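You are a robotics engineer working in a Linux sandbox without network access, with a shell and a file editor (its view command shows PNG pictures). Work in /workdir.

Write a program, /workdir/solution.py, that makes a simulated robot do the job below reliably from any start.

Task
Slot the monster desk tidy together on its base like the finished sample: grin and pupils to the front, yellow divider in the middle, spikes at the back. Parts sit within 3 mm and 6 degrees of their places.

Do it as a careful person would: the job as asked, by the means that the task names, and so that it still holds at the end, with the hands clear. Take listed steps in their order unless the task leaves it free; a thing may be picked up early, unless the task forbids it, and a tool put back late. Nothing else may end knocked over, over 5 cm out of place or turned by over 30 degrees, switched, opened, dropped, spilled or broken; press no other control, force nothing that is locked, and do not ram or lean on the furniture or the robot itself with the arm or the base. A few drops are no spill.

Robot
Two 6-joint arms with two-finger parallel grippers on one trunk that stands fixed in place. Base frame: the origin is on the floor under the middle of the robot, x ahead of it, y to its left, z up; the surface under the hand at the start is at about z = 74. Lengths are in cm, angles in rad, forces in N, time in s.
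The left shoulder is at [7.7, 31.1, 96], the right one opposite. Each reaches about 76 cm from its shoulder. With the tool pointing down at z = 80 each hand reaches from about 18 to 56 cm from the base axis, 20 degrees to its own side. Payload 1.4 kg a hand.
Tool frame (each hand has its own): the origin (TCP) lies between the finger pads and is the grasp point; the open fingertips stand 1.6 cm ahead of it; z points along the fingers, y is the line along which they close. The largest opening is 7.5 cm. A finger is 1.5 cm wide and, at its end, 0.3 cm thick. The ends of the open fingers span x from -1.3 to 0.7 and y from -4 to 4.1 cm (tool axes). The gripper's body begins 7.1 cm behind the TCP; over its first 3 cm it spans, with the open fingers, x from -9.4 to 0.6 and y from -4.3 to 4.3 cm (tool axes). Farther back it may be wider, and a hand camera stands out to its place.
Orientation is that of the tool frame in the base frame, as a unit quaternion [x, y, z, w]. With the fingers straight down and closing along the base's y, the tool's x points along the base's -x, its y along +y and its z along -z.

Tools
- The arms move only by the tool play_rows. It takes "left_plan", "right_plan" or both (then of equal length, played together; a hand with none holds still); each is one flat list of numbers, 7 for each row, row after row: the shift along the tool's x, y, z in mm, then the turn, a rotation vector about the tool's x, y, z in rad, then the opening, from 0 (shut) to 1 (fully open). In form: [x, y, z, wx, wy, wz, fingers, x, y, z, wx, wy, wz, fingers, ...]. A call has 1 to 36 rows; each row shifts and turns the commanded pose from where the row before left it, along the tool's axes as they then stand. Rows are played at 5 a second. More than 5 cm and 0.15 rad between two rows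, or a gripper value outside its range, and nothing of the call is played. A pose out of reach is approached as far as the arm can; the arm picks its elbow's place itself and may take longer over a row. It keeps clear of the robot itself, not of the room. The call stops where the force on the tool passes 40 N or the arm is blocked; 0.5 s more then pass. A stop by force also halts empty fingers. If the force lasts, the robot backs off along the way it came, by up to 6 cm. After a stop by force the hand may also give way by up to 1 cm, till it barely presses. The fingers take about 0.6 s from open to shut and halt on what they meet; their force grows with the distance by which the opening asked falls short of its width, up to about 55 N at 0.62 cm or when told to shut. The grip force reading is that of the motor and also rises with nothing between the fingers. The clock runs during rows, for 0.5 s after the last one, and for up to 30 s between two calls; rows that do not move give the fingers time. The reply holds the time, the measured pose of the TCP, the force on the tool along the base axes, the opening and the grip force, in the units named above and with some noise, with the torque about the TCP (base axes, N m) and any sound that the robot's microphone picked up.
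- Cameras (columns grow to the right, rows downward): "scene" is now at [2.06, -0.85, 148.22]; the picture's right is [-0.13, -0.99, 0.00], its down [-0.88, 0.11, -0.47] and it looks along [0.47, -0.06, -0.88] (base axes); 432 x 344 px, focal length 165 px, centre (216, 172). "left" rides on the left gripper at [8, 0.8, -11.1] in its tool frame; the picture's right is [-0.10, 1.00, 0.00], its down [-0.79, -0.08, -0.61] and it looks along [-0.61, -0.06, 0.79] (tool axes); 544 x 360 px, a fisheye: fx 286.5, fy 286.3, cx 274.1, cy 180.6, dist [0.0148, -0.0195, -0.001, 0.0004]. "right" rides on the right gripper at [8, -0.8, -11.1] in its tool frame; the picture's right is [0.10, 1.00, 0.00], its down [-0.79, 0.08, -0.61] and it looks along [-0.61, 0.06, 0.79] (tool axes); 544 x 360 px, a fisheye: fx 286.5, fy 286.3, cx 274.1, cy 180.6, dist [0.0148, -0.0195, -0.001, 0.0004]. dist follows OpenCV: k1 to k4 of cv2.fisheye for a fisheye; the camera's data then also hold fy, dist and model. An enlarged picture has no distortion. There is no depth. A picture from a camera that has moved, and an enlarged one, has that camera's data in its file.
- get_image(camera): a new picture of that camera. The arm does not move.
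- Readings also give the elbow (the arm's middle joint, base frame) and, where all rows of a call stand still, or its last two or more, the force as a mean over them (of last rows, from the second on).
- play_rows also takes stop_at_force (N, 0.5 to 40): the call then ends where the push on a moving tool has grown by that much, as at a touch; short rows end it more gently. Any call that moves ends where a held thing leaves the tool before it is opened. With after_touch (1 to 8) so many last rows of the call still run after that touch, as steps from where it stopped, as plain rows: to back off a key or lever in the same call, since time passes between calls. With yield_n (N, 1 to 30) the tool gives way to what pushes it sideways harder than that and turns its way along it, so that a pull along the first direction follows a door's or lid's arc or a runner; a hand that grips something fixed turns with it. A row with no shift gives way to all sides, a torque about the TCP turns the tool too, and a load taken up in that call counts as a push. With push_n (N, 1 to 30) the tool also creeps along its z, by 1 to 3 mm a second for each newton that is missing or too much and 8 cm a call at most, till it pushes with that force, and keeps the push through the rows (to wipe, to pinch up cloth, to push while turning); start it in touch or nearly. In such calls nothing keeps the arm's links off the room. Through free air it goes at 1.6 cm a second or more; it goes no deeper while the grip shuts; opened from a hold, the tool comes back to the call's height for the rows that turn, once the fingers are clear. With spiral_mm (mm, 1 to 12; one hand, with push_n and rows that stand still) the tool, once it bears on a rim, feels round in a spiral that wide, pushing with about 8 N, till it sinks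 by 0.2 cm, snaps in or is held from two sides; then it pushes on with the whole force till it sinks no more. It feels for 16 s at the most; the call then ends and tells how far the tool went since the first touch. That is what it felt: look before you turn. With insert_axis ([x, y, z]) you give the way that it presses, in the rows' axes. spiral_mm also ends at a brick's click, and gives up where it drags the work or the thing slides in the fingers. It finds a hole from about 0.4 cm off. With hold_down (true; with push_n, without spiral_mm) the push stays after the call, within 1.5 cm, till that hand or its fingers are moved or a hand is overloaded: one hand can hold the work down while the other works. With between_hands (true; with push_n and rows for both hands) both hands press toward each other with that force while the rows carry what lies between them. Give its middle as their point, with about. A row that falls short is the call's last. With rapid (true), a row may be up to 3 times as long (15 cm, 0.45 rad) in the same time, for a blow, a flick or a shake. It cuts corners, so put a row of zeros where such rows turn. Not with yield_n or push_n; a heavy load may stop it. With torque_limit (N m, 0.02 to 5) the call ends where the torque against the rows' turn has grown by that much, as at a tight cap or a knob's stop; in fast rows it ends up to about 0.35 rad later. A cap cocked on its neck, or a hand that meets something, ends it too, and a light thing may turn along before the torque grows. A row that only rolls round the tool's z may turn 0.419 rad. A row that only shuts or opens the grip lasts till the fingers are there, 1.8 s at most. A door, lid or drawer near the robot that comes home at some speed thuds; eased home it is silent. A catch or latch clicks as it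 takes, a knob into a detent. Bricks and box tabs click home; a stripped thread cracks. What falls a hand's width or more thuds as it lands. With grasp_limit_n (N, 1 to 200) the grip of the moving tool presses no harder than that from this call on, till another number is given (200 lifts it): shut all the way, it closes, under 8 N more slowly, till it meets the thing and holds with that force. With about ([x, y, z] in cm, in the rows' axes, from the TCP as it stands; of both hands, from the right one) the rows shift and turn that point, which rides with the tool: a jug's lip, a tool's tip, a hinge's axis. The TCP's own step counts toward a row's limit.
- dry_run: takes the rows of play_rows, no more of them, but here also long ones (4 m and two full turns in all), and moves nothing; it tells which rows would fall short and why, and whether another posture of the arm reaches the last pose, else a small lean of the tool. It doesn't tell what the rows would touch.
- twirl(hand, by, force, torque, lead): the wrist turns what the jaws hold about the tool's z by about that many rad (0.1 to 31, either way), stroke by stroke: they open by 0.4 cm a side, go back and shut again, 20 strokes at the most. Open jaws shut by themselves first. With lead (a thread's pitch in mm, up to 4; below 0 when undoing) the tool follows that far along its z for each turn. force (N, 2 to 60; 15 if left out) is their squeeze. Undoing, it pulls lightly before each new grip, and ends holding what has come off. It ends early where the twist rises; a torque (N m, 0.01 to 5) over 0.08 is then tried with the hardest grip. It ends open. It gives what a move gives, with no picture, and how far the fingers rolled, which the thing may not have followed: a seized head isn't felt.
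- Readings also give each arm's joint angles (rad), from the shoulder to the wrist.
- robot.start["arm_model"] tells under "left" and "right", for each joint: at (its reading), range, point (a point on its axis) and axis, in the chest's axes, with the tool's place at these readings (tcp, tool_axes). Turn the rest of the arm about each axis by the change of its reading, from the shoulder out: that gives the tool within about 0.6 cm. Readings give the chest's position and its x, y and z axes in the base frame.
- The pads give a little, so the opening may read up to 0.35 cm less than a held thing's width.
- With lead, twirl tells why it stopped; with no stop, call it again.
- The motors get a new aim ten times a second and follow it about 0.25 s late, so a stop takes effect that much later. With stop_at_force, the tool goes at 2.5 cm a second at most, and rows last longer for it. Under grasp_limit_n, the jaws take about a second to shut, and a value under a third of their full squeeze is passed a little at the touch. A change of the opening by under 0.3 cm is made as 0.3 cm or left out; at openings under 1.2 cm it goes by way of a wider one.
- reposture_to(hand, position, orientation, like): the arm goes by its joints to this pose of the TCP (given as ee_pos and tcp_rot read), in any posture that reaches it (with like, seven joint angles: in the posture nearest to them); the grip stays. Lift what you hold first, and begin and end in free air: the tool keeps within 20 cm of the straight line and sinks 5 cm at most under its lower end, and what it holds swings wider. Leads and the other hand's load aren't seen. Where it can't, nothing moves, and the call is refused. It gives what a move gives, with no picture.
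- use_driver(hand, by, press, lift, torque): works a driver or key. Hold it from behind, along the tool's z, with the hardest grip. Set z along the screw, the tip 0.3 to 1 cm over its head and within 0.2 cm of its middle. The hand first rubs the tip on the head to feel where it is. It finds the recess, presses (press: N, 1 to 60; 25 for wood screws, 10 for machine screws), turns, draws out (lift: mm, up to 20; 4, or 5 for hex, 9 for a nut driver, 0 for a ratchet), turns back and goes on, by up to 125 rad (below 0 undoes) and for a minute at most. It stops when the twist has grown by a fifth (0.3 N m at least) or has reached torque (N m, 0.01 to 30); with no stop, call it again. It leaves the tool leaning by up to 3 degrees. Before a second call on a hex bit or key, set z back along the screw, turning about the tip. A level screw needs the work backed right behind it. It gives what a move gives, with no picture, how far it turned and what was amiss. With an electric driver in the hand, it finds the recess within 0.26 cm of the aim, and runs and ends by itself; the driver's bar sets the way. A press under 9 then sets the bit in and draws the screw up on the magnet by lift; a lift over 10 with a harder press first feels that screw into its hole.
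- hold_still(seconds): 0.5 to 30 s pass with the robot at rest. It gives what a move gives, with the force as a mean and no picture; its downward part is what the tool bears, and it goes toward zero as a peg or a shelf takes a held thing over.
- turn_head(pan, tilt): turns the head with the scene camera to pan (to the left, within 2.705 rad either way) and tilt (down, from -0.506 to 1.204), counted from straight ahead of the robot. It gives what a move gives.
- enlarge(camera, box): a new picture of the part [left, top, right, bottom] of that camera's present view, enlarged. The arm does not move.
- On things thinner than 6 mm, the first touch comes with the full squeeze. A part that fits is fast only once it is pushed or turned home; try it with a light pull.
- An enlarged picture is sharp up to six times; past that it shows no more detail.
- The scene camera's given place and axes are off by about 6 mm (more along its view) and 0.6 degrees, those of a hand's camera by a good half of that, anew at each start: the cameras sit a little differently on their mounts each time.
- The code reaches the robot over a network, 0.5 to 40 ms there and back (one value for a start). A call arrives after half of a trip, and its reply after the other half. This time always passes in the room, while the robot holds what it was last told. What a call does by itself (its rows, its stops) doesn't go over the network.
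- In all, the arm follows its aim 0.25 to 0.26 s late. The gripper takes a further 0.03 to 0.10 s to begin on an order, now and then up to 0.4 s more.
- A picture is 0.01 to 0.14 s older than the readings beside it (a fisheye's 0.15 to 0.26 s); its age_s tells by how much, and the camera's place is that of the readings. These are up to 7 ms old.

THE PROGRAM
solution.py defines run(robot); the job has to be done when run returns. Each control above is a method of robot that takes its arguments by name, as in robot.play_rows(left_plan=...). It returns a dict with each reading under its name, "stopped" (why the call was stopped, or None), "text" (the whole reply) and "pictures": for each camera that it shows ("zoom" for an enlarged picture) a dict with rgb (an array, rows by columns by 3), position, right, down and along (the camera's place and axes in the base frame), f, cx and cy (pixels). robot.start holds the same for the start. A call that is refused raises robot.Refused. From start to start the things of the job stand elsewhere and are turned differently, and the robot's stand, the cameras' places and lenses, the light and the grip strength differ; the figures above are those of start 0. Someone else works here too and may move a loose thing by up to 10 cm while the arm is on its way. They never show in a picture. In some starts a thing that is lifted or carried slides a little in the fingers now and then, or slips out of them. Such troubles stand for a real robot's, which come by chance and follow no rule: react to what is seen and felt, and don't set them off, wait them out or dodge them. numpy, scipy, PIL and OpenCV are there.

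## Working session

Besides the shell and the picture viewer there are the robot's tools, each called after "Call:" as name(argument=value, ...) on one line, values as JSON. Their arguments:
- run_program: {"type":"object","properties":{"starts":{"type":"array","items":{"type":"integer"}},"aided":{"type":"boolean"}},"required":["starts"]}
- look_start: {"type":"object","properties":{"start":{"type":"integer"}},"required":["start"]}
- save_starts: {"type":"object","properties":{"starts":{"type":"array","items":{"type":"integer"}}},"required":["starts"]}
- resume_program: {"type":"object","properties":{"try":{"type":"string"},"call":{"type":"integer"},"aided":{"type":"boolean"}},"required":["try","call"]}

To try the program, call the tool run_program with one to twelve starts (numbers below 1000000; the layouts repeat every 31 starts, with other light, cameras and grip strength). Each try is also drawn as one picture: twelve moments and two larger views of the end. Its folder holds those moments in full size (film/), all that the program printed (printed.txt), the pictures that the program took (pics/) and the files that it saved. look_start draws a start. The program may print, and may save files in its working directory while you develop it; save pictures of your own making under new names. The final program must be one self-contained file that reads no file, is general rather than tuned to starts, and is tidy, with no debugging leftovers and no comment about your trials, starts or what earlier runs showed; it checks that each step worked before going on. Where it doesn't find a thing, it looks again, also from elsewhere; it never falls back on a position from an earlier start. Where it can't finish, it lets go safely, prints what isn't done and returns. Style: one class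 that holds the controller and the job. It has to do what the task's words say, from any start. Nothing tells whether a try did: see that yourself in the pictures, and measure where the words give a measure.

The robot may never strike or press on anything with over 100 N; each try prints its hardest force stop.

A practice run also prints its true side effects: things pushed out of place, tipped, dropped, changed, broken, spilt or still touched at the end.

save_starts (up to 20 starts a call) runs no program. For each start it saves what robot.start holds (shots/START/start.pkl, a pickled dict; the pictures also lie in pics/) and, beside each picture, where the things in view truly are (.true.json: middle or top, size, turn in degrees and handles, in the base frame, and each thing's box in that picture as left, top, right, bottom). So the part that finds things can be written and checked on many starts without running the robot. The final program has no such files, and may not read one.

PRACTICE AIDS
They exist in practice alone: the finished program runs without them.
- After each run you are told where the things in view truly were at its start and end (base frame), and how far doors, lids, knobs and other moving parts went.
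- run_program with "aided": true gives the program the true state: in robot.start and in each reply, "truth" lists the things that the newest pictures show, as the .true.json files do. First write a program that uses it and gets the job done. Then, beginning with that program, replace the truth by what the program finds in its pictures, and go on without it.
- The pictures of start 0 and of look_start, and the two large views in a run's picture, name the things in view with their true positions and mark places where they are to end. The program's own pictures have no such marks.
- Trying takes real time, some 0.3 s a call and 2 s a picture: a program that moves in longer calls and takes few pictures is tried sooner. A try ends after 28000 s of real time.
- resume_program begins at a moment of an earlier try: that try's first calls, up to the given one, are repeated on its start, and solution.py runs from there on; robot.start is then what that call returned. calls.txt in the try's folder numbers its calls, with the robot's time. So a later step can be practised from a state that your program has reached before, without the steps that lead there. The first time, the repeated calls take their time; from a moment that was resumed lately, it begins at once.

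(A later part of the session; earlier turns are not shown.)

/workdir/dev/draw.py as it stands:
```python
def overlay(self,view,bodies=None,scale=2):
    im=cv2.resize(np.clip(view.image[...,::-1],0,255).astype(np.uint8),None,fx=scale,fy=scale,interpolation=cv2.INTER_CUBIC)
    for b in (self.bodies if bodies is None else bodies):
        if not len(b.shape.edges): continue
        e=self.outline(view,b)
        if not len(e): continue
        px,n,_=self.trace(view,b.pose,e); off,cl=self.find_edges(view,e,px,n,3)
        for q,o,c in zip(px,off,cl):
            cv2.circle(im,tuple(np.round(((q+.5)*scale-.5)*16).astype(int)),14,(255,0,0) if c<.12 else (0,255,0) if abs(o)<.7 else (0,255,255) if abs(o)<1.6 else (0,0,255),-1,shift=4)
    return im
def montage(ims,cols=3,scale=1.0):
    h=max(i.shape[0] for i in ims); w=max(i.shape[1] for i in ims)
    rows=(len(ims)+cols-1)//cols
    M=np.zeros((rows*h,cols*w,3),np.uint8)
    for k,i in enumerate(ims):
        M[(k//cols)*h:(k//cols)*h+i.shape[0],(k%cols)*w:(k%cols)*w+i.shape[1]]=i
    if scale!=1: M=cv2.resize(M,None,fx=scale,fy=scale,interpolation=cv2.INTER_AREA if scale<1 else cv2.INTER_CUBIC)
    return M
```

```bash
cd /workdir; cat src/60_plan.py
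```

```text
    # ---------------------------------------------------------------- planning
    # A part goes from station to station. Each station has a cost for each hand and grasp.

    @staticmethod
    def backed_off(tools, distance=4.5):
        """The tool poses from which these are approached: from above, then along the fingers."""
        closing, ahead, tools = tools[..., :3, 1], tools[..., :3, 2], tools.copy()
        upward, straight = Z - closing[..., 2:] * closing, min(distance, 2.0)
        tools[..., :3, 3] += (distance - straight) * unit(upward - ahead) - straight * ahead
        return tools

    @staticmethod
    def holds(grasps, taking=False):
        """The tool's poses in a part's axes while it takes the part, or once it carries it."""
        return np.array([turn(X * grasp.lean, grasp.pose[:3, 3]) @ grasp.pose
                         if taking and grasp.lean else grasp.pose for grasp in grasps])

    def present_grasp(self, body):
        """The number of the grasp that is most like the way in which a part is held."""
        errors = self.holds(GRASPS[body.kind]) - inverse(body.pose) @ self.tool(body.holder)
        return ((errors * (5, 5, 5, 1)) ** 2).sum(axis=(1, 2)).argmin()

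    def station(self, body, pose, rise, action=None):
        """A pose at which a part is left by this action or, without one, is taken."""
        tools, costs = pose @ self.holds(GRASPS[body.kind], taking=not action), []
        corners = np.array([(x, y, z) for x, z in ((-9.6, -5.2), (10.5, -9.7)) for y in (-4, 4)])
        headroom = place(tools, corners)[..., 2].min(axis=1) - TABLE_Z
        for hand in HANDS:
            slack = self.solve(hand, np.array([tools, shift(z=rise) @ tools, self.backed_off(tools)]))[1]
            slack = (slack + [[0], [0.02], [0.04]]).min(axis=0)
            cost = (6 * np.maximum(0.2 - slack, 0) + 50 * np.maximum(0.08 - slack, 0)
                    + 0.12 * np.maximum(6 - headroom, 0) + self.setbacks * self.random.random(len(tools)))
            costs.append(np.where((slack > 0.03) & (headroom > 0), cost, np.inf))
        return Record(pose=pose, tools=tools, costs=np.array(costs), checked=set(), action=action,
                      taker=None)

    @staticmethod
    def in_hand(body, side, index):
        """The station of a part that one hand holds by this grasp."""
        costs = np.full((2, len(GRASPS[body.kind])), np.inf)
        costs[side, index] = 0
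        return Record(costs=costs, checked={(side, index)})

    def origin(self, body):
        if body.holder:
            return self.in_hand(body, list(HANDS).index(body.holder), self.present_grasp(body))
        return self.station(body, body.pose, LIFT)

    def is_free(self, body, station, side, index):
        """Whether a grasp at a station was checked before; if not, it gets its full cost now."""
        if (side, index) in station.checked:
            return True
        station.checked.add((side, index))
        hand, grasp = list(HANDS)[side], GRASPS[body.kind][index]
        if station.taker:
            if self.meeting(body, hand, grasp.pose, station.taker) is None:
                station.costs[side, index] = np.inf
            return False
        tools = np.array([self.backed_off(station.tools[index], back) for back in (0, 1.5, 3, 4.5)])
        least, own = (self.clearance(hand, self.solve(hand, tools)[0], grasp.opening, bodies, []).min()
                      for bodies in (self.besides(body), [self.fixture(body.kind, station.pose)]))
        clear = min(least, own) > (0.1 if grasp.firm else -0.15)
        station.costs[side, index] += 1.5 * max(0.6 - least, 0) if clear else np.inf
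        return False

    def free_spots(self, body, count):
        """Places on the board with room round them and within good reach."""
        grid = np.stack(np.meshgrid(np.arange(-37, 38, 2), np.arange(-12, 13, 2), [0]), -1)
        spots = place(self.board.pose, grid.reshape(-1, 3))
        others = [other for other in self.besides(body) if other.kind not in FURNITURE]
        room = self.distances(spots[:, None] + 1.5 * Z, np.zeros(1), others, 11.0)
        reach = np.min([np.abs(length(spots - SHOULDER * (1, side, 1)) - 40) for side in (1, -1)], axis=0)
        merit, chosen = room - 0.25 * reach, []
        for _ in range(count):
            chosen.append(spots[merit.argmax()])
            merit[length(spots - chosen[-1]) < 14] = -np.inf
        return chosen

    def stopovers(self, body):
        """Pairs of stations at which a part can be set down and taken anew.

        An eye may be let go at a slant, from which it settles by itself, or upside down.
        """
        pairs, ways, slants = [], STEADY_RESTS, [0]
        if body.kind == "eye":
            ways, slants = ways + EYE_RESTS[-1:], np.array([0, 9, -9, 18, -18]) * DEGREE
        for spot, way in itertools.product(self.free_spots(body, 3), ways):
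            for rest in self.headings(way, 30):
                rest = self.grounded(body, shift(*spot) @ rest, BOARD_Z)
                taken = self.station(body, rest, LIFT)
                for slant in slants:
                    pose = self.grounded(body, rest @ turn(X * slant), BOARD_Z)
                    left = self.station(body, pose, LIFT, functools.partial(self.set_down, pose, rest))
                    left.costs += 3.0 - 0.5 * rest[2, 2] + 5 * abs(slant)
                    pairs.append((left, taken))
        return pairs

    def relays(self, body):
        """Pairs of stations at which one hand passes a panel to the other."""
        grasps, pairs = GRASPS[body.kind], []
        balls = place(self.holds(grasps), HAND_BALLS[:, :3])
        for index, grasp in enumerate(grasps):
            if grasp.firm and not grasp.lean:
                room = room_between(balls, balls[index], HAND_BALLS[:, 3])
                for side in (0, 1):
                    costs = np.full((2, len(grasps)), np.inf)
                    costs[side, room > 1] = 2.5 + 0.5 * np.maximum(3 - room[room > 1], 0)
                    pairs.append((Record(costs=costs, checked=set(), taker=grasp,
                                         action=functools.partial(self.hand_over, grasp)),
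                                  self.in_hand(body, 1 - side, index)))
        return pairs

    def meeting(self, body, giver, hold, grasp):
        """A pose in the air at which a held panel can be taken by the other hand, or None."""
        poses = np.tile(np.eye(4), (4000, 1, 1))
        poses[:, :3, :3] = Rotation.from_quat(self.random.normal(size=(len(poses), 4))).as_matrix()
        poses[:, :3, 3] = self.random.uniform((30, -10, 94), (48, 10, 106), (len(poses), 3))
        poses = poses @ shift(*-body.shape.middle)
        angles, slack, merit = {}, 0.35, 0
        for hand, tools in ((giver, poses @ hold), (OTHER[giver], poses @ grasp.pose)):
            angles[hand], margin = self.solve(hand, np.array([tools, self.backed_off(tools)]))
            slack, merit = np.minimum(slack, margin.min(axis=0)), merit - 0.1 * tools[:, 2, 2]
        for i in [i for i in np.argsort(-slack - merit) if slack[i] > 0.12][:20]:
            if all(self.clearance(hand, angles[hand][:, i], grasp.opening, self.besides(body),
                                  angles[OTHER[hand]][:1, i]).min() > 0.8 for hand in HANDS):
                return poses[i]
        return None

    def cheapest(self, body, start, ends, stops=()):
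        """The cost and the first move of the cheapest chain of up to four moves."""
        effort = np.array([[np.inf if self.load(hand) and body.holder != hand else 0] for hand in HANDS])
        effort = effort + [grasp.cost for grasp in GRASPS[body.kind]]

        def best(taken, onward):
            costs = taken.costs + onward.costs
            side, index = divmod(costs.argmin(), costs.shape[1])
            end, later = onward.choices[onward.which[side, index]]
            return costs[side, index], [(taken, end, side, index), *later]

        for _ in range(1500):
            choices, costs = [(end, []) for end in ends], [end.costs for end in ends]
            for level in range(4 if stops else 1):
                onward = Record(choices=choices[:], costs=np.min(costs, 0) + effort,
                                which=np.argmin(costs, 0))
                del choices[len(ends):], costs[len(ends):]
                for left, taken in stops if level < 3 else ():
                    cost, chain = best(taken, onward)
                    if np.isfinite(cost):
                        choices.append((left, chain))
                        costs.append(left.costs + cost)
            cost, chain = best(start, onward)
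            if np.isinf(cost):
                break
            if all([self.is_free(body, station, side, index)
                    for *stations, side, index in chain for station in stations]):
                _, end, side, index = chain[0]
                return Record(cost=cost, body=body, hand=list(HANDS)[side], action=end.action,
                              grasp=GRASPS[body.kind][index])
        return Record(cost=np.inf)

    def plan(self, body, seat):
        """The next move that brings a part nearer to its seat."""
        start = self.origin(body)
        ends = [self.station(body, self.seat_pose(seat) @ way, JOINTS[body.kind][0][0] + 2.5,
                             functools.partial(self.insert, seat, way)) for way in self.ways_round(body)]
        for end in ends:
            end.costs[:, [not grasp.firm for grasp in GRASPS[body.kind]]] = np.inf
        move = self.cheapest(body, start, ends)
        if move.cost > 4:
            stops = self.stopovers(body) if body.kind == "eye" else self.relays(body)
            move = self.cheapest(body, start, ends, stops)
        return move

    @staticmethod
    def ways_round(body):
        return [np.eye(4)] if body.kind in ("face", "eye") else [np.eye(4), HALF_TURN]

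    def seat_pose(self, seat):
        """Where a seat is, going by the base and by how the parts that bear it stand."""
        kind, pose = SEATS[seat]
        pose, (mouths, bearers) = self.base.pose @ pose, JOINTS[kind]
        joint, fits = place(pose, Z * mouths[-1]), map(self.misfit, bearers)
        drifts = [place(fit.body.pose @ inverse(fit.home), joint) - joint for fit in fits if fit.body]
        return shift(*np.clip(np.mean(drifts or [0 * Z], axis=0)[:2], -0.5, 0.5)) @ pose

    def misfit(self, seat):
        """The part nearest to a seat, its right pose there and its errors in place and angle.

        A part cannot sink through its seat, so half a centimetre of that counts as an error of sight.
        """
        kind, pose = SEATS[seat]
        pose, results = self.base.pose @ pose, [Record(body=None, distance=np.inf)]
        for body in self.named(kind):
            error = place(body.pose - pose, body.shape.middle)
            home = max((pose @ way for way in self.ways_round(body)),
                       key=lambda home: home[:3, 0] @ body.pose[:3, 0])
            results.append(Record(body=body, home=home, angle=length(gap(home, body.pose)[3:]),
                                  distance=length(error - Z * np.clip(error[2], -0.5, 0))))
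        return min(results, key=lambda result: result.distance)

    def occupant(self, seat):
        fit = self.misfit(seat)
        return fit.body if fit.distance < 0.28 and fit.angle < 4 * DEGREE and not fit.body.holder else None

    def loose(self, kind):
        seated = [self.occupant(seat) for seat in SEATS]
        return [body for body in self.named(kind) if not any(body is other for other in seated)]
```

```bash
cd /workdir; cat src/70_job.py src/90_tail.py
```

```text
    # ---------------------------------------------------------------- handling

    def approach(self, hand, body, grasp):
        """Brings the open fingers round a part, looking again on the way."""
        hold = self.holds([grasp], taking=True)[0]
        self.play(hand, opening=grasp.opening, still=1)
        self.travel(hand, self.backed_off(body.pose @ hold))
        for back in (4.5, 2.9) if grasp.firm else (4.5, 2.0, 0.9):
            self.steer(hand, self.backed_off(body.pose @ hold, back), min(0.2, back / 14), 2)
            if not self.look(hand, body):
                if not body.holder:
                    self.examine(body)
                raise Trouble(f"the {body.kind} is not where it was")
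        self.steer(hand, self.backed_off(body.pose @ hold, back), back / 12, 3)
        if self.steer(hand, body.pose @ hold, 0.12, 3) > 0.7:
            raise Trouble(f"the {hand} hand cannot get at the {body.kind}")

    def take(self, hand, body, grasp):
        """Picks a part up, or takes it from the other hand.

        A leaning pinch pulls the soft arm aside and cocks the panel in its stand. It is kept
        light, and the hand is brought back before it lifts.
        """
        self.approach(hand, body, grasp)
        pose, tool = body.pose, self.tool(hand)
        self.play(hand, opening=0, still=6, grasp_limit_n=LIGHT_GRIP if grasp.lean else GRIP_FORCE)
        if abs(self.arms[hand].width - grasp.width + 0.1) > 0.35 + 2 * abs(grasp.lean):
            self.play(hand, opening=grasp.opening, still=3)
            self.unsettle(body, 0.3, 3.0)
            raise Trouble(f"the {hand} hand missed the {body.kind}")
        if body.holder:
            self.release(body, self.centred(hand, pose, grasp), doubt(0.05, 0.5), hand)
            self.unsettle(body, 0.15, 1.5)
            return
        if grasp.lean:
            self.steer(hand, tool, 0.35, 2)
        self.assume(body, self.centred(hand, pose, grasp), doubt(0.04, 0.4 if grasp.firm else 1.5), hand)
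        self.unsettle(body, 0.15, 1.4)
        if self.steer(hand, shift(z=LIFT) @ tool, 0.6, 3) > 1.5:
            self.release(body, pose, doubt(0.3, 4.0))
            self.examine(body)
            raise Trouble(f"the {body.kind} sticks")
        if grasp.lean:
            self.play(hand, still=5, grasp_limit_n=GRIP_FORCE)

    def centred(self, hand, pose, grasp):
        """A part's pose once the fingers have squared it up between their pads."""
        tool = self.tool(hand)
        closing = (pose @ grasp.pose)[:3, 1]
        pose = turn(np.cross(closing, tool[:3, 1]), tool[:3, 3]) @ pose
        return shift(*tool[:3, 1] * ((tool - pose @ grasp.pose)[:3, 3] @ tool[:3, 1])) @ pose

    def carrier(self, body, pose):
        """The tool pose at which a held part has this pose."""
        return pose @ inverse(body.pose) @ self.tool(body.holder)

    def watch(self, body, cameras):
        """Sees how the held part stands now; it may have slid since the last look.

        The holding hand sees it edge on, so a watching hand has the say on where it has slid to.
        """
        for hand in cameras:
            if hand != body.holder:
                self.unsettle(body, 0.1, 0.7)
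            self.look(hand, body, self.base, seeking=hand != body.holder or len(cameras) == 1)

    def post_watcher(self, body, goal, height):
        """Brings the other hand's camera to face the held part; returns the cameras to go by."""
        hand, other = body.holder, OTHER[body.holder]
        tools = [self.carrier(body, shift(z=z) @ goal) for z in (0, height / 2, height)]
        angles = self.solve(hand, np.array(tools + [self.backed_off(tools[0])]))[0]
        points = np.vstack([place(shift(z=height / 2) @ goal, skin([body.shape.box], 2.5)),
                            place(self.base.pose, self.base.shape.box.corners + 0.1 * Z)])
        across = unit(self.carrier(body, goal)[:3, 1] * (1, 1, 0))
        path = self.way_to_view(other, points, [0.6 * Z + across, 0.6 * Z - across], others=angles)
        if path is None:
            return [hand]
        self.move(other, path)
        return [other, hand]

    def lower(self, body, goal, mouths, cameras):
        """Lowers the held part step by step till it bears on something; returns its height.

        The goal is asked for anew at each step, unless the part may be dragging it along.
        Above the mouth of a joint the part waits till it is lined up. The soft arm presses by
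        as much as it lags behind its orders; that strain is taken out at the end, or the hand
        would spring as it lets go.
        """
        arm, hand, lag, waits = self.arms[body.holder], body.holder, 0.0, 0
        feet, strain = body.shape.box.corners * (1, 0, 0), np.zeros(6)
        for _ in range(50):
            if lag < 0.4:
                aim = goal()
            height = body.pose[2, 3] - aim[2, 3]
            pressed = lag > PRESS * (1 if np.abs(height - np.r_[mouths, 0]).min() < 0.45 else 2)
            if pressed or cameras and height < -0.8:
                break
            error = length(place(shift(z=height) @ aim - body.pose, feet) * (1, 1, 0.3)).max()
            ahead = [height - mouth for mouth in mouths if mouth < height + 0.2]
            step = np.clip(0.45 * ahead[0], 0.35, 2.0) if ahead else np.clip(height, 0.6, 2.0)
            if ahead and 0.15 < ahead[0] < 0.7 and error > 0.13 and waits < 4 and cameras:
                step, waits = 0.05, waits + 1
            elif step > 0.5:
                waits = 0
            level = arm.reading[2, 3]
            path = self.line(hand, self.carrier(body, shift(z=height - step) @ aim))
            self.move(hand, path)
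            short, sunk = gap(arm_chain(hand, path[-1])[0], arm.reading), level - arm.reading[2, 3]
            lag = max(short[2] + (lag if sunk < 0.3 else min(lag, 0.2)), 0)
            if height - sunk < mouths[0] + 0.25 or lag > 0.8:
                strain = strain + short
                self.jostle(0.02 + 0.1 * lag, 0.1 + 0.4 * lag)
            near = any(0 < height - sunk - mouth < 1.5 for mouth in mouths)
            self.watch(body, cameras if near else cameras[:1])
        self.play(hand, self.line(hand, stepped(self.tool(hand), EASING * strain)), still=1)
        return height

    def release(self, body, pose, doubts, taker=None):
        """Lets a part go, which then settles near this pose, and draws the hand back."""
        hand, grasp = body.holder, GRASPS[body.kind][self.present_grasp(body)]
        self.play(hand, opening=self.arms[hand].width + 0.45, still=3)
        if grasp.firm:
            self.play(hand, opening=grasp.opening + 1.5 * (body.kind == "side"), still=2)
        self.assume(body, pose, doubts, taker)
        self.move(hand, self.line(hand, self.backed_off(self.tool(hand))))

    def draw_near(self, side, seat_pose):
        """Slides a base that is hard to reach towards the robot by its first, still held, side."""
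        hand, ways = side.holder, np.arange(0.1, MAX_DRAG, 0.2)
        points = place(self.base.pose, skin(self.base.shape.solids, 1.0)) - ways[:, None, None] * X
        others = [body for body in self.besides(side) if body.kind not in ("base", *FURNITURE)]
        free = self.distances(points, np.zeros(points.shape[1]), others) > 1.5
        way, grip = ways[np.logical_and.accumulate(free)].max(initial=0), inverse(side.pose) @ self.base.pose
        self.steer(hand, shift(-way) @ self.tool(hand), 0.6, 1)
        self.assume(self.base, side.pose @ grip, self.resting(0.3, 2, 0.05, 0.3)(self.base.pose))
        self.look(hand, self.base)
        self.steer(hand, self.carrier(side, seat_pose()), 0.15, 2)

    def insert(self, seat, way, body):
        """Puts the held part into its seat."""
        hand, (mouths, bearers) = body.holder, JOINTS[body.kind]

        def goal():
            return self.seat_pose(seat) @ way

        hover = mouths[0] + 3.0
        if length(gap(body.pose, goal())[:2]) > 2:
            self.look(hand, body)
            self.travel(hand, self.carrier(body, shift(z=hover) @ goal()))
        cameras = self.post_watcher(body, goal(), hover)
        self.unsettle(body, 0.3, 2.0)
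        self.watch(body, cameras)
        for _ in range(5):
            if self.base.support < 0.3 and len(self.base.spots) > 60 or not all(map(self.occupant, bearers)):
                raise Trouble(f"what should bear the {body.kind} is out of place")
            if -0.8 < self.lower(body, goal, mouths, cameras) < 0.15 * (1 + mouths[-1]):
                break
            self.move(hand, self.line(hand, shift(z=2.5) @ self.tool(hand)))
            self.jostle(0.15, 1.0)
            for bearer in bearers:
                self.look(hand, self.misfit(bearer).body)
            self.watch(body, cameras[::-1])
        else:
            if body.kind == "eye":
                self.put_away(body)
            raise Trouble(f"the {body.kind} does not go in")
        if self.base.pose[0, 3] > HANDY_X and len(self.assembly()) == 1:
            self.draw_near(body, goal)
        self.release(body, body.pose, doubt(0.12, (4.0 if body.kind == "side" else 1.5, 1.5, 1.5)))
        seen = [self.look(camera, body) and body.support > 0.55 for camera in cameras]
        if not all(seen):
            self.examine(body)
        self.check(seat)

    def check(self, seat):
        """Whether a seat is filled; a part that seems a little off gets two more looks.

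        The second look starts from the seat itself, in case a wrong edge misled the first.
        """
        for afresh in (False, True):
            fit = self.misfit(seat)
            if fit.distance < 1.5 and not fit.body.holder and not self.occupant(seat):
                if afresh:
                    self.fasten(fit.body, fit.home, SEATED_DOUBT)
                self.examine(fit.body)
        if self.occupant(seat):
            self.fasten(self.occupant(seat), self.misfit(seat).home, SEATED_DOUBT)
        return bool(self.occupant(seat))

    def set_down(self, pose, rest, body):
        """Leaves the held part on the board at a pose, from which it settles into its rest."""
        hand = body.holder
        self.look(hand, body)
        self.travel(hand, self.carrier(body, shift(z=LIFT) @ pose))
        self.lower(body, lambda: pose, (0.3,), [])
        self.release(body, rest, self.resting(0.4, 5, 0.05, 1.5)(rest))
        self.look(hand, body)
        self.examine(body)

    def hand_over(self, grasp, body):
        """Passes the held panel to the other hand, which takes it by this grasp."""
        giver = body.holder
        self.look(giver, body)
        pose = self.meeting(body, giver, inverse(body.pose) @ self.tool(giver), grasp)
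        if pose is None:
            raise Trouble("the hands cannot meet")
        self.travel(giver, self.carrier(body, pose))
        self.unsettle(body, 0.2, 2.0)
        self.look(giver, body)
        self.steer(giver, self.carrier(body, pose), 0.5, 1)
        self.take(OTHER[giver], body, grasp)

    def carry_out(self, moves):
        """Makes the cheapest of these moves; tells whether there was a possible one."""
        move = min(moves, key=lambda move: move.cost, default=Record(cost=np.inf))
        if np.isinf(move.cost):
            return False
        self.park(OTHER[move.hand])
        if not move.body.holder:
            self.take(move.hand, move.body, move.grasp)
        move.action(move.body)
        return True

    def put_away(self, body):
        """Leaves a part on a free spot of the board, if that can be done."""
        ends = [left for left, _ in self.stopovers(body)]
        self.carry_out([self.cheapest(body, self.origin(body), ends)])

    # ---------------------------------------------------------------- the job

    def survey(self):
        """Looks the table over with the head and checks what is known; returns that view."""
        for hand in sorted(HANDS, key=lambda hand: bool(self.load(hand))):
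            self.park(hand)
        self.read(self.robot.turn_head(pan=0.0, tilt=1.05))
        view = self.head_view(WORK_AREA[:3, 3], (64, 124))
        if self.base:
            self.follow_base(view)
            self.review(view)
        else:
            self.find_set_up(view)
        return view

    def calibrate(self, hand):
        """Learns an arm's errors from a view of the base and of its own fingertips."""
        points = place(self.base.pose, 1.2 * self.base.shape.box.corners + Z)
        path = self.way_to_view(hand, points, [(-1, HANDS[hand], 1.6)], margin=3.9)
        if path is not None:
            self.move(hand, path)
        view = self.hand_view(hand, points, 360)
        self.observe(view)
        self.fit(view, [self.arms[hand].gripper])
        self.park(hand)

    def seek(self, kind):
        """Looks for missing parts where the head sees a hint of them, then all over."""
        sweep = [(x, y, 1) for x in (0, 18, -18, 36, -36) for y in (11, -9)]
        self.look_for(kind, [*self.hints(self.survey(), kind)[:4], *place(self.board.pose, sweep)])

    def advance(self, seat):
        """Makes one move towards filling a seat."""
        kind = SEATS[seat][0]
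        if self.check(seat):
            return
        if self.missing(kind):
            self.seek(kind)
        fit = self.misfit(seat)
        bodies = [fit.body] if fit.distance < 3 else self.loose(kind)
        if not self.carry_out([self.plan(body, seat) for body in bodies]):
            for body in filter(None, map(self.load, HANDS)):
                self.put_away(body)
            for body in bodies:
                if not body.holder:
                    self.examine(body)
            raise Trouble(f"no {kind} can be brought to its place")

    def shut_in(self, eye):
        """Whether an eye will be hard to fetch once the panels are in their seats."""
        bodies = self.bodies
        self.bodies = [body for body in bodies if body.kind not in PANEL_COLOURS] + [
            self.fixture(kind, self.base.pose @ pose) for kind, pose in SEATS.values() if kind != "eye"]
        cost, self.bodies = self.plan(eye, "left eye").cost, bodies
        return cost > 12

    def fetch_eyes(self):
        """Brings eyes out from behind the base while that can still be done."""
        for eye in self.loose("eye"):
            if eye.pose[0, 3] > self.base.pose[0, 3] and self.shut_in(eye):
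                self.put_away(eye)

    def confirm(self):
        """Checks the finished tidy from the front, once from each side."""
        points = place(self.base.pose, SHAPES["sample"].box.corners)
        for side in (1, -1):
            view = self.view_of(points, [self.base.pose[:3, :3] @ (0.5 * side, -1, 1)], 300)
            self.jostle(0.05, 0.3)
            self.review(view)
            for eye in self.named("eye"):
                self.pupil_seen(view, eye)

    def open_seats(self):
        return [seat for seat in SEATS if not self.base or not self.occupant(seat)]

    def take_stock(self):
        """Finds the base and every part, and looks again since things may be moved meanwhile."""
        view = self.survey()
        if not self.base:
            self.find_set_up(self.view_of(place(WORK_AREA, SHAPES["board"].box.corners), [Z], 360))
        if not self.base:
            raise Trouble("the base was not found")
        if not self.calibrated:
            spots = self.hints(view, "eye")[:3]
            for hand in HANDS:
                self.calibrate(hand)
            self.calibrated = True
            self.look_for("eye", spots)
            self.survey()
        for kind in filter(self.missing, (*PANEL_COLOURS, "eye")):
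            self.seek(kind)

    def work(self):
        """Takes stock, fills the open seats in turn and checks the result."""
        self.take_stock()
        for _ in range(MAX_MOVES):
            if not self.open_seats():
                self.confirm()
            if not self.open_seats():
                return
            seat = self.open_seats()[0]
            if SEATS[seat][0] != "eye" and not any(map(self.load, HANDS)):
                self.fetch_eyes()
            self.advance(seat)
            if self.occupant(seat):
                self.setbacks = 0
        raise Trouble("the parts do not stay in their places")

    def run(self):
        """Does the job, starting afresh after each setback, and leaves the hands empty and clear."""
        troubles = (Trouble, self.robot.Refused, np.linalg.LinAlgError)
        for _ in range(MAX_ATTEMPTS):
            try:
                self.work()
                break
            except troubles as trouble:
                print(f"Setback: {trouble}.")
                self.setbacks += 1
        for hand in HANDS:
            with contextlib.suppress(*troubles):
                if self.load(hand):
                    self.put_away(self.load(hand))
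            with contextlib.suppress(*troubles):
                self.park(hand)
        left = self.open_seats()
        print(f"Not done: {', '.join(left)}." if left else "The desk tidy is complete.")


def run(robot):
    DeskTidyJob(robot).run()
```

```bash
cd /workdir; cat dev/t52.py; cat dev/x12.py; cat dev/x5.py; cat dev/brief.sh; cat dev/ed.py
```

```text
# why no plan: feasible first grasps of a loose part
exec(open('/workdir/dev/load.py').read())
j=ck(sys.argv[1]); kind=sys.argv[2]; j.setbacks=0
print([(t['centre'],t['tilt'],t['yaw']) for t in j.truth if kind in t['name']])
for b in j.loose(kind):
  print(place(b.pose,b.shape.middle),'z',b.pose[:3,2],'y',b.pose[:3,1]); st=j.origin(b); G=GRASPS[kind]
  for side,h in enumerate(HANDS):
    sl=j.solve(h,np.array([st.tools,shift(z=LIFT)@st.tools,j.backed_off(st.tools)]))[1]
    corners = np.array([(x, y, z) for x, z in ((-9.6, -5.2), (10.5, -9.7)) for y in (-4, 4)]); head=place(st.tools,corners)[...,2].min(axis=1)-TABLE_Z
    m=np.where(head>0,(sl+[[0],[.02],[.04]]).min(axis=0),-9); print(h,(m>0.03).sum())
    for i in np.argsort(-m)[:int(sys.argv[3]) if len(sys.argv)>3 else 6]:
        if m[i]<-0.3: break
        g=G[i]; T=st.tools[i]; qq=j.solve(h,np.array([j.backed_off(T,back) for back in (0,1.5,3,4.5)]))[0]
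        print('  ',i,'firm' if g.firm else 'tooth',round(g.lean/DEGREE),'ahead',T[:3,2],'slack',sl[:,i],[(o.kind,float(c.round(2))) for o in j.bodies for c in [j.clearance(h,qq,g.opening,[o],[]).min()] if c<0.15])
# drop tests: opens the fingers briefly during the first seconds of chosen parts' trips
import random
class Dropper(Dev):
    armed=None
    def take(s,hand,body,grasp):
        first=not body.holder
        if first and s.todo.get(body.kind,0)>0:
            s.todo[body.kind]-=1; s.armed=[hand,body,body.pose[:3,3].copy(),s.rnd.choice([2.6,3,3.3,4.5,5,6,7,8,10,12]),]
        super().take(hand,body,grasp)
    def play(s,hand,path=(),opening=None,still=0,**o):
        path=np.reshape(path,(-1,6))
        if s.armed and s.armed[0]==hand and s.armed[1].holder==hand and len(path):
            _,body,p0,d=s.armed; a=s.arms[hand]
            tools=arm_chain(hand,path)[0]; far=length(tools[:,:3,3]-a.reading[:3,3]+body.pose[:3,3]-p0)>d
            if far.any():
                k=far.argmax()+1; s.armed=None; w=a.width
                super().play(hand,path[:k]); super().play(hand,path[k:k+2],opening=w+0.7,still=2)
                s.log('DROPPED',body.kind,d); super().play(hand,opening=0,still=4); return False
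        return super().play(hand,path,opening,still,**o)
def run(robot):
    j=Dropper(Counter(robot)); j.rnd=random.Random(int(1000*robot.start['left_ee_pos'][0]+10*robot.start['right_ee_pos'][2]))
    j.todo=dict(divider=1,spiked=1); j.todo[j.rnd.choice(['side','face'])]=1; j.todo['eye']=1
    try: j.run()
    except Exception: j.log(traceback.format_exc()); print('EXC',traceback.format_exc()[-200:])
    j.log('real',round(time.time()-j.t0),'cpu',round(time.process_time()))
def experiment(j):
    j.run()
#!/bin/bash
# brief.sh run [pattern]: the main events of a run
grep -E "${2:-plan|FASTEN|LOWERED|TROUBLE|Trouble:|Error|STOPPED|SOUND|LOST|real|EXAMINED|made out}" runs/$1/log.txt | cut -c1-${3:-170}
def sub(f,a,b,n=1):
    f='/workdir/src/'+[x for x in __import__('os').listdir('/workdir/src') if x.startswith(f)][0]; s=open(f).read(); assert a in s,(f,a); open(f,'w').write(s.replace(a,b,n))
def redef(name,text):
    """replace a method (with its decorators) by new text"""
    import re,glob
    for f in glob.glob('/workdir/src/*.py'):
        s=open(f).read(); m=re.search(r'^(    @\w+\n)?    def '+name+r'\(',s,re.M)
        if m:
            e=re.search(r'(?<=\n)(    @|    def |    # ----|\S)',s[m.end():]); end=m.end()+e.start() if e else len(s)
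            open(f,'w').write(s[:m.start()]+(text.strip('\n')+'\n'+('\n' if e else '') if text else '')+s[end:]); return
    raise KeyError(name)
```

```bash
cd /workdir; cp -r src bak/src_1212; python3 dev/t52.py 041_start146/ck209 divider; cat dev/load.py | head -60
```

```text
[([65.3, 14.7, 78.9], 5, -90.0)]
[65.53 15.2  78.97] z [-0.09 -0.    1.  ] y [-1.   -0.01 -0.09]
left 5
   1236 tooth 0 ahead [ 0.82  0.01 -0.57] slack [1.11 1.1  1.19] [('spiked', -0.28), ('board', -0.24), ('divider', -0.04)]
   1234 tooth 0 ahead [ 0.71  0.01 -0.71] slack [0.77 0.74 0.97] [('spiked', -0.29), ('divider', -0.27)]
   1176 tooth 0 ahead [ 0.82  0.01 -0.57] slack [0.73 0.72 0.98] [('stand', -0.22), ('board', -0.26), ('divider', -0.04)]
   1174 tooth 0 ahead [ 0.71  0.01 -0.71] slack [0.41 0.38 0.59] [('divider', -0.27)]
   1232 tooth 0 ahead [ 0.58  0.01 -0.82] slack [0.38 0.33 0.51] [('spiked', -0.29), ('divider', -0.29)]
   1172 tooth 0 ahead [ 0.58  0.01 -0.82] slack [ 0.03 -0.01  0.15] [('divider', -0.29)]
right 0
import os; os.environ['OPENBLAS_NUM_THREADS']='1'
import glob,pickle,time,sys
exec(compile(''.join(open(f).read() for f in sorted(glob.glob('/workdir/src/*.py')))+open('/workdir/dev/draw.py').read(),'/workdir/v/all.py','exec'))
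open('/workdir/v/all.py','w').write(''.join(open(f).read() for f in sorted(glob.glob('/workdir/src/*.py')))+open('/workdir/dev/draw.py').read())
np.set_printoptions(precision=2,suppress=True,linewidth=200)
class Fake:
    def __init__(s,n,L):
        s.start=pickle.load(open(f'/workdir/shots/{n}/start.pkl','rb')); s.L=L; s.i=0
    def get_image(s,camera): return {**s.L[0]['state'],'pictures':{'scene':s.L[0]['pic']}}
    def enlarge(s,camera,box):
        s.i=s.i%4+1; return {'pictures':{'zoom':s.L[s.i]['pic']}}
def yaw(P): return np.degrees(np.arctan2(P[1,0],P[0,0]))
def ck(path):
    j=DeskTidyJob.__new__(DeskTidyJob); j.__dict__=pickle.load(open('/workdir/runs/'+path+'.pkl','rb')); j.__dict__.setdefault('base',j.named('base')[0]); j.__dict__.setdefault('board',j.named('board')[0]); j.__dict__.setdefault('setbacks',0); return j
def teleport(j,h,T,w=None):
    a=j.arms[h]; a.angles=j.solve(h,T)[0]; a.reading=arm_chain(h,a.angles)[0]
    if w is not None: a.width=w; a.gripper.shape=gripper_shape(w)
    j.refresh()
def relabel(view):
    hue,depth,value=cv2.split(cv2.cvtColor(view.image,cv2.COLOR_RGB2HSV)); view.distances={}
    view.label[(hue>10)&(hue<np.where(value>185,27.5,23))&(depth>0.52)]=ORANGE
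    view.sheen=np.where((depth>0.09)&(value>170),hue,0)
def legacy(j):
    if not hasattr(j,'slots'): j.slots=[j.allot(np.ones(6)) for _ in range(3)]
```

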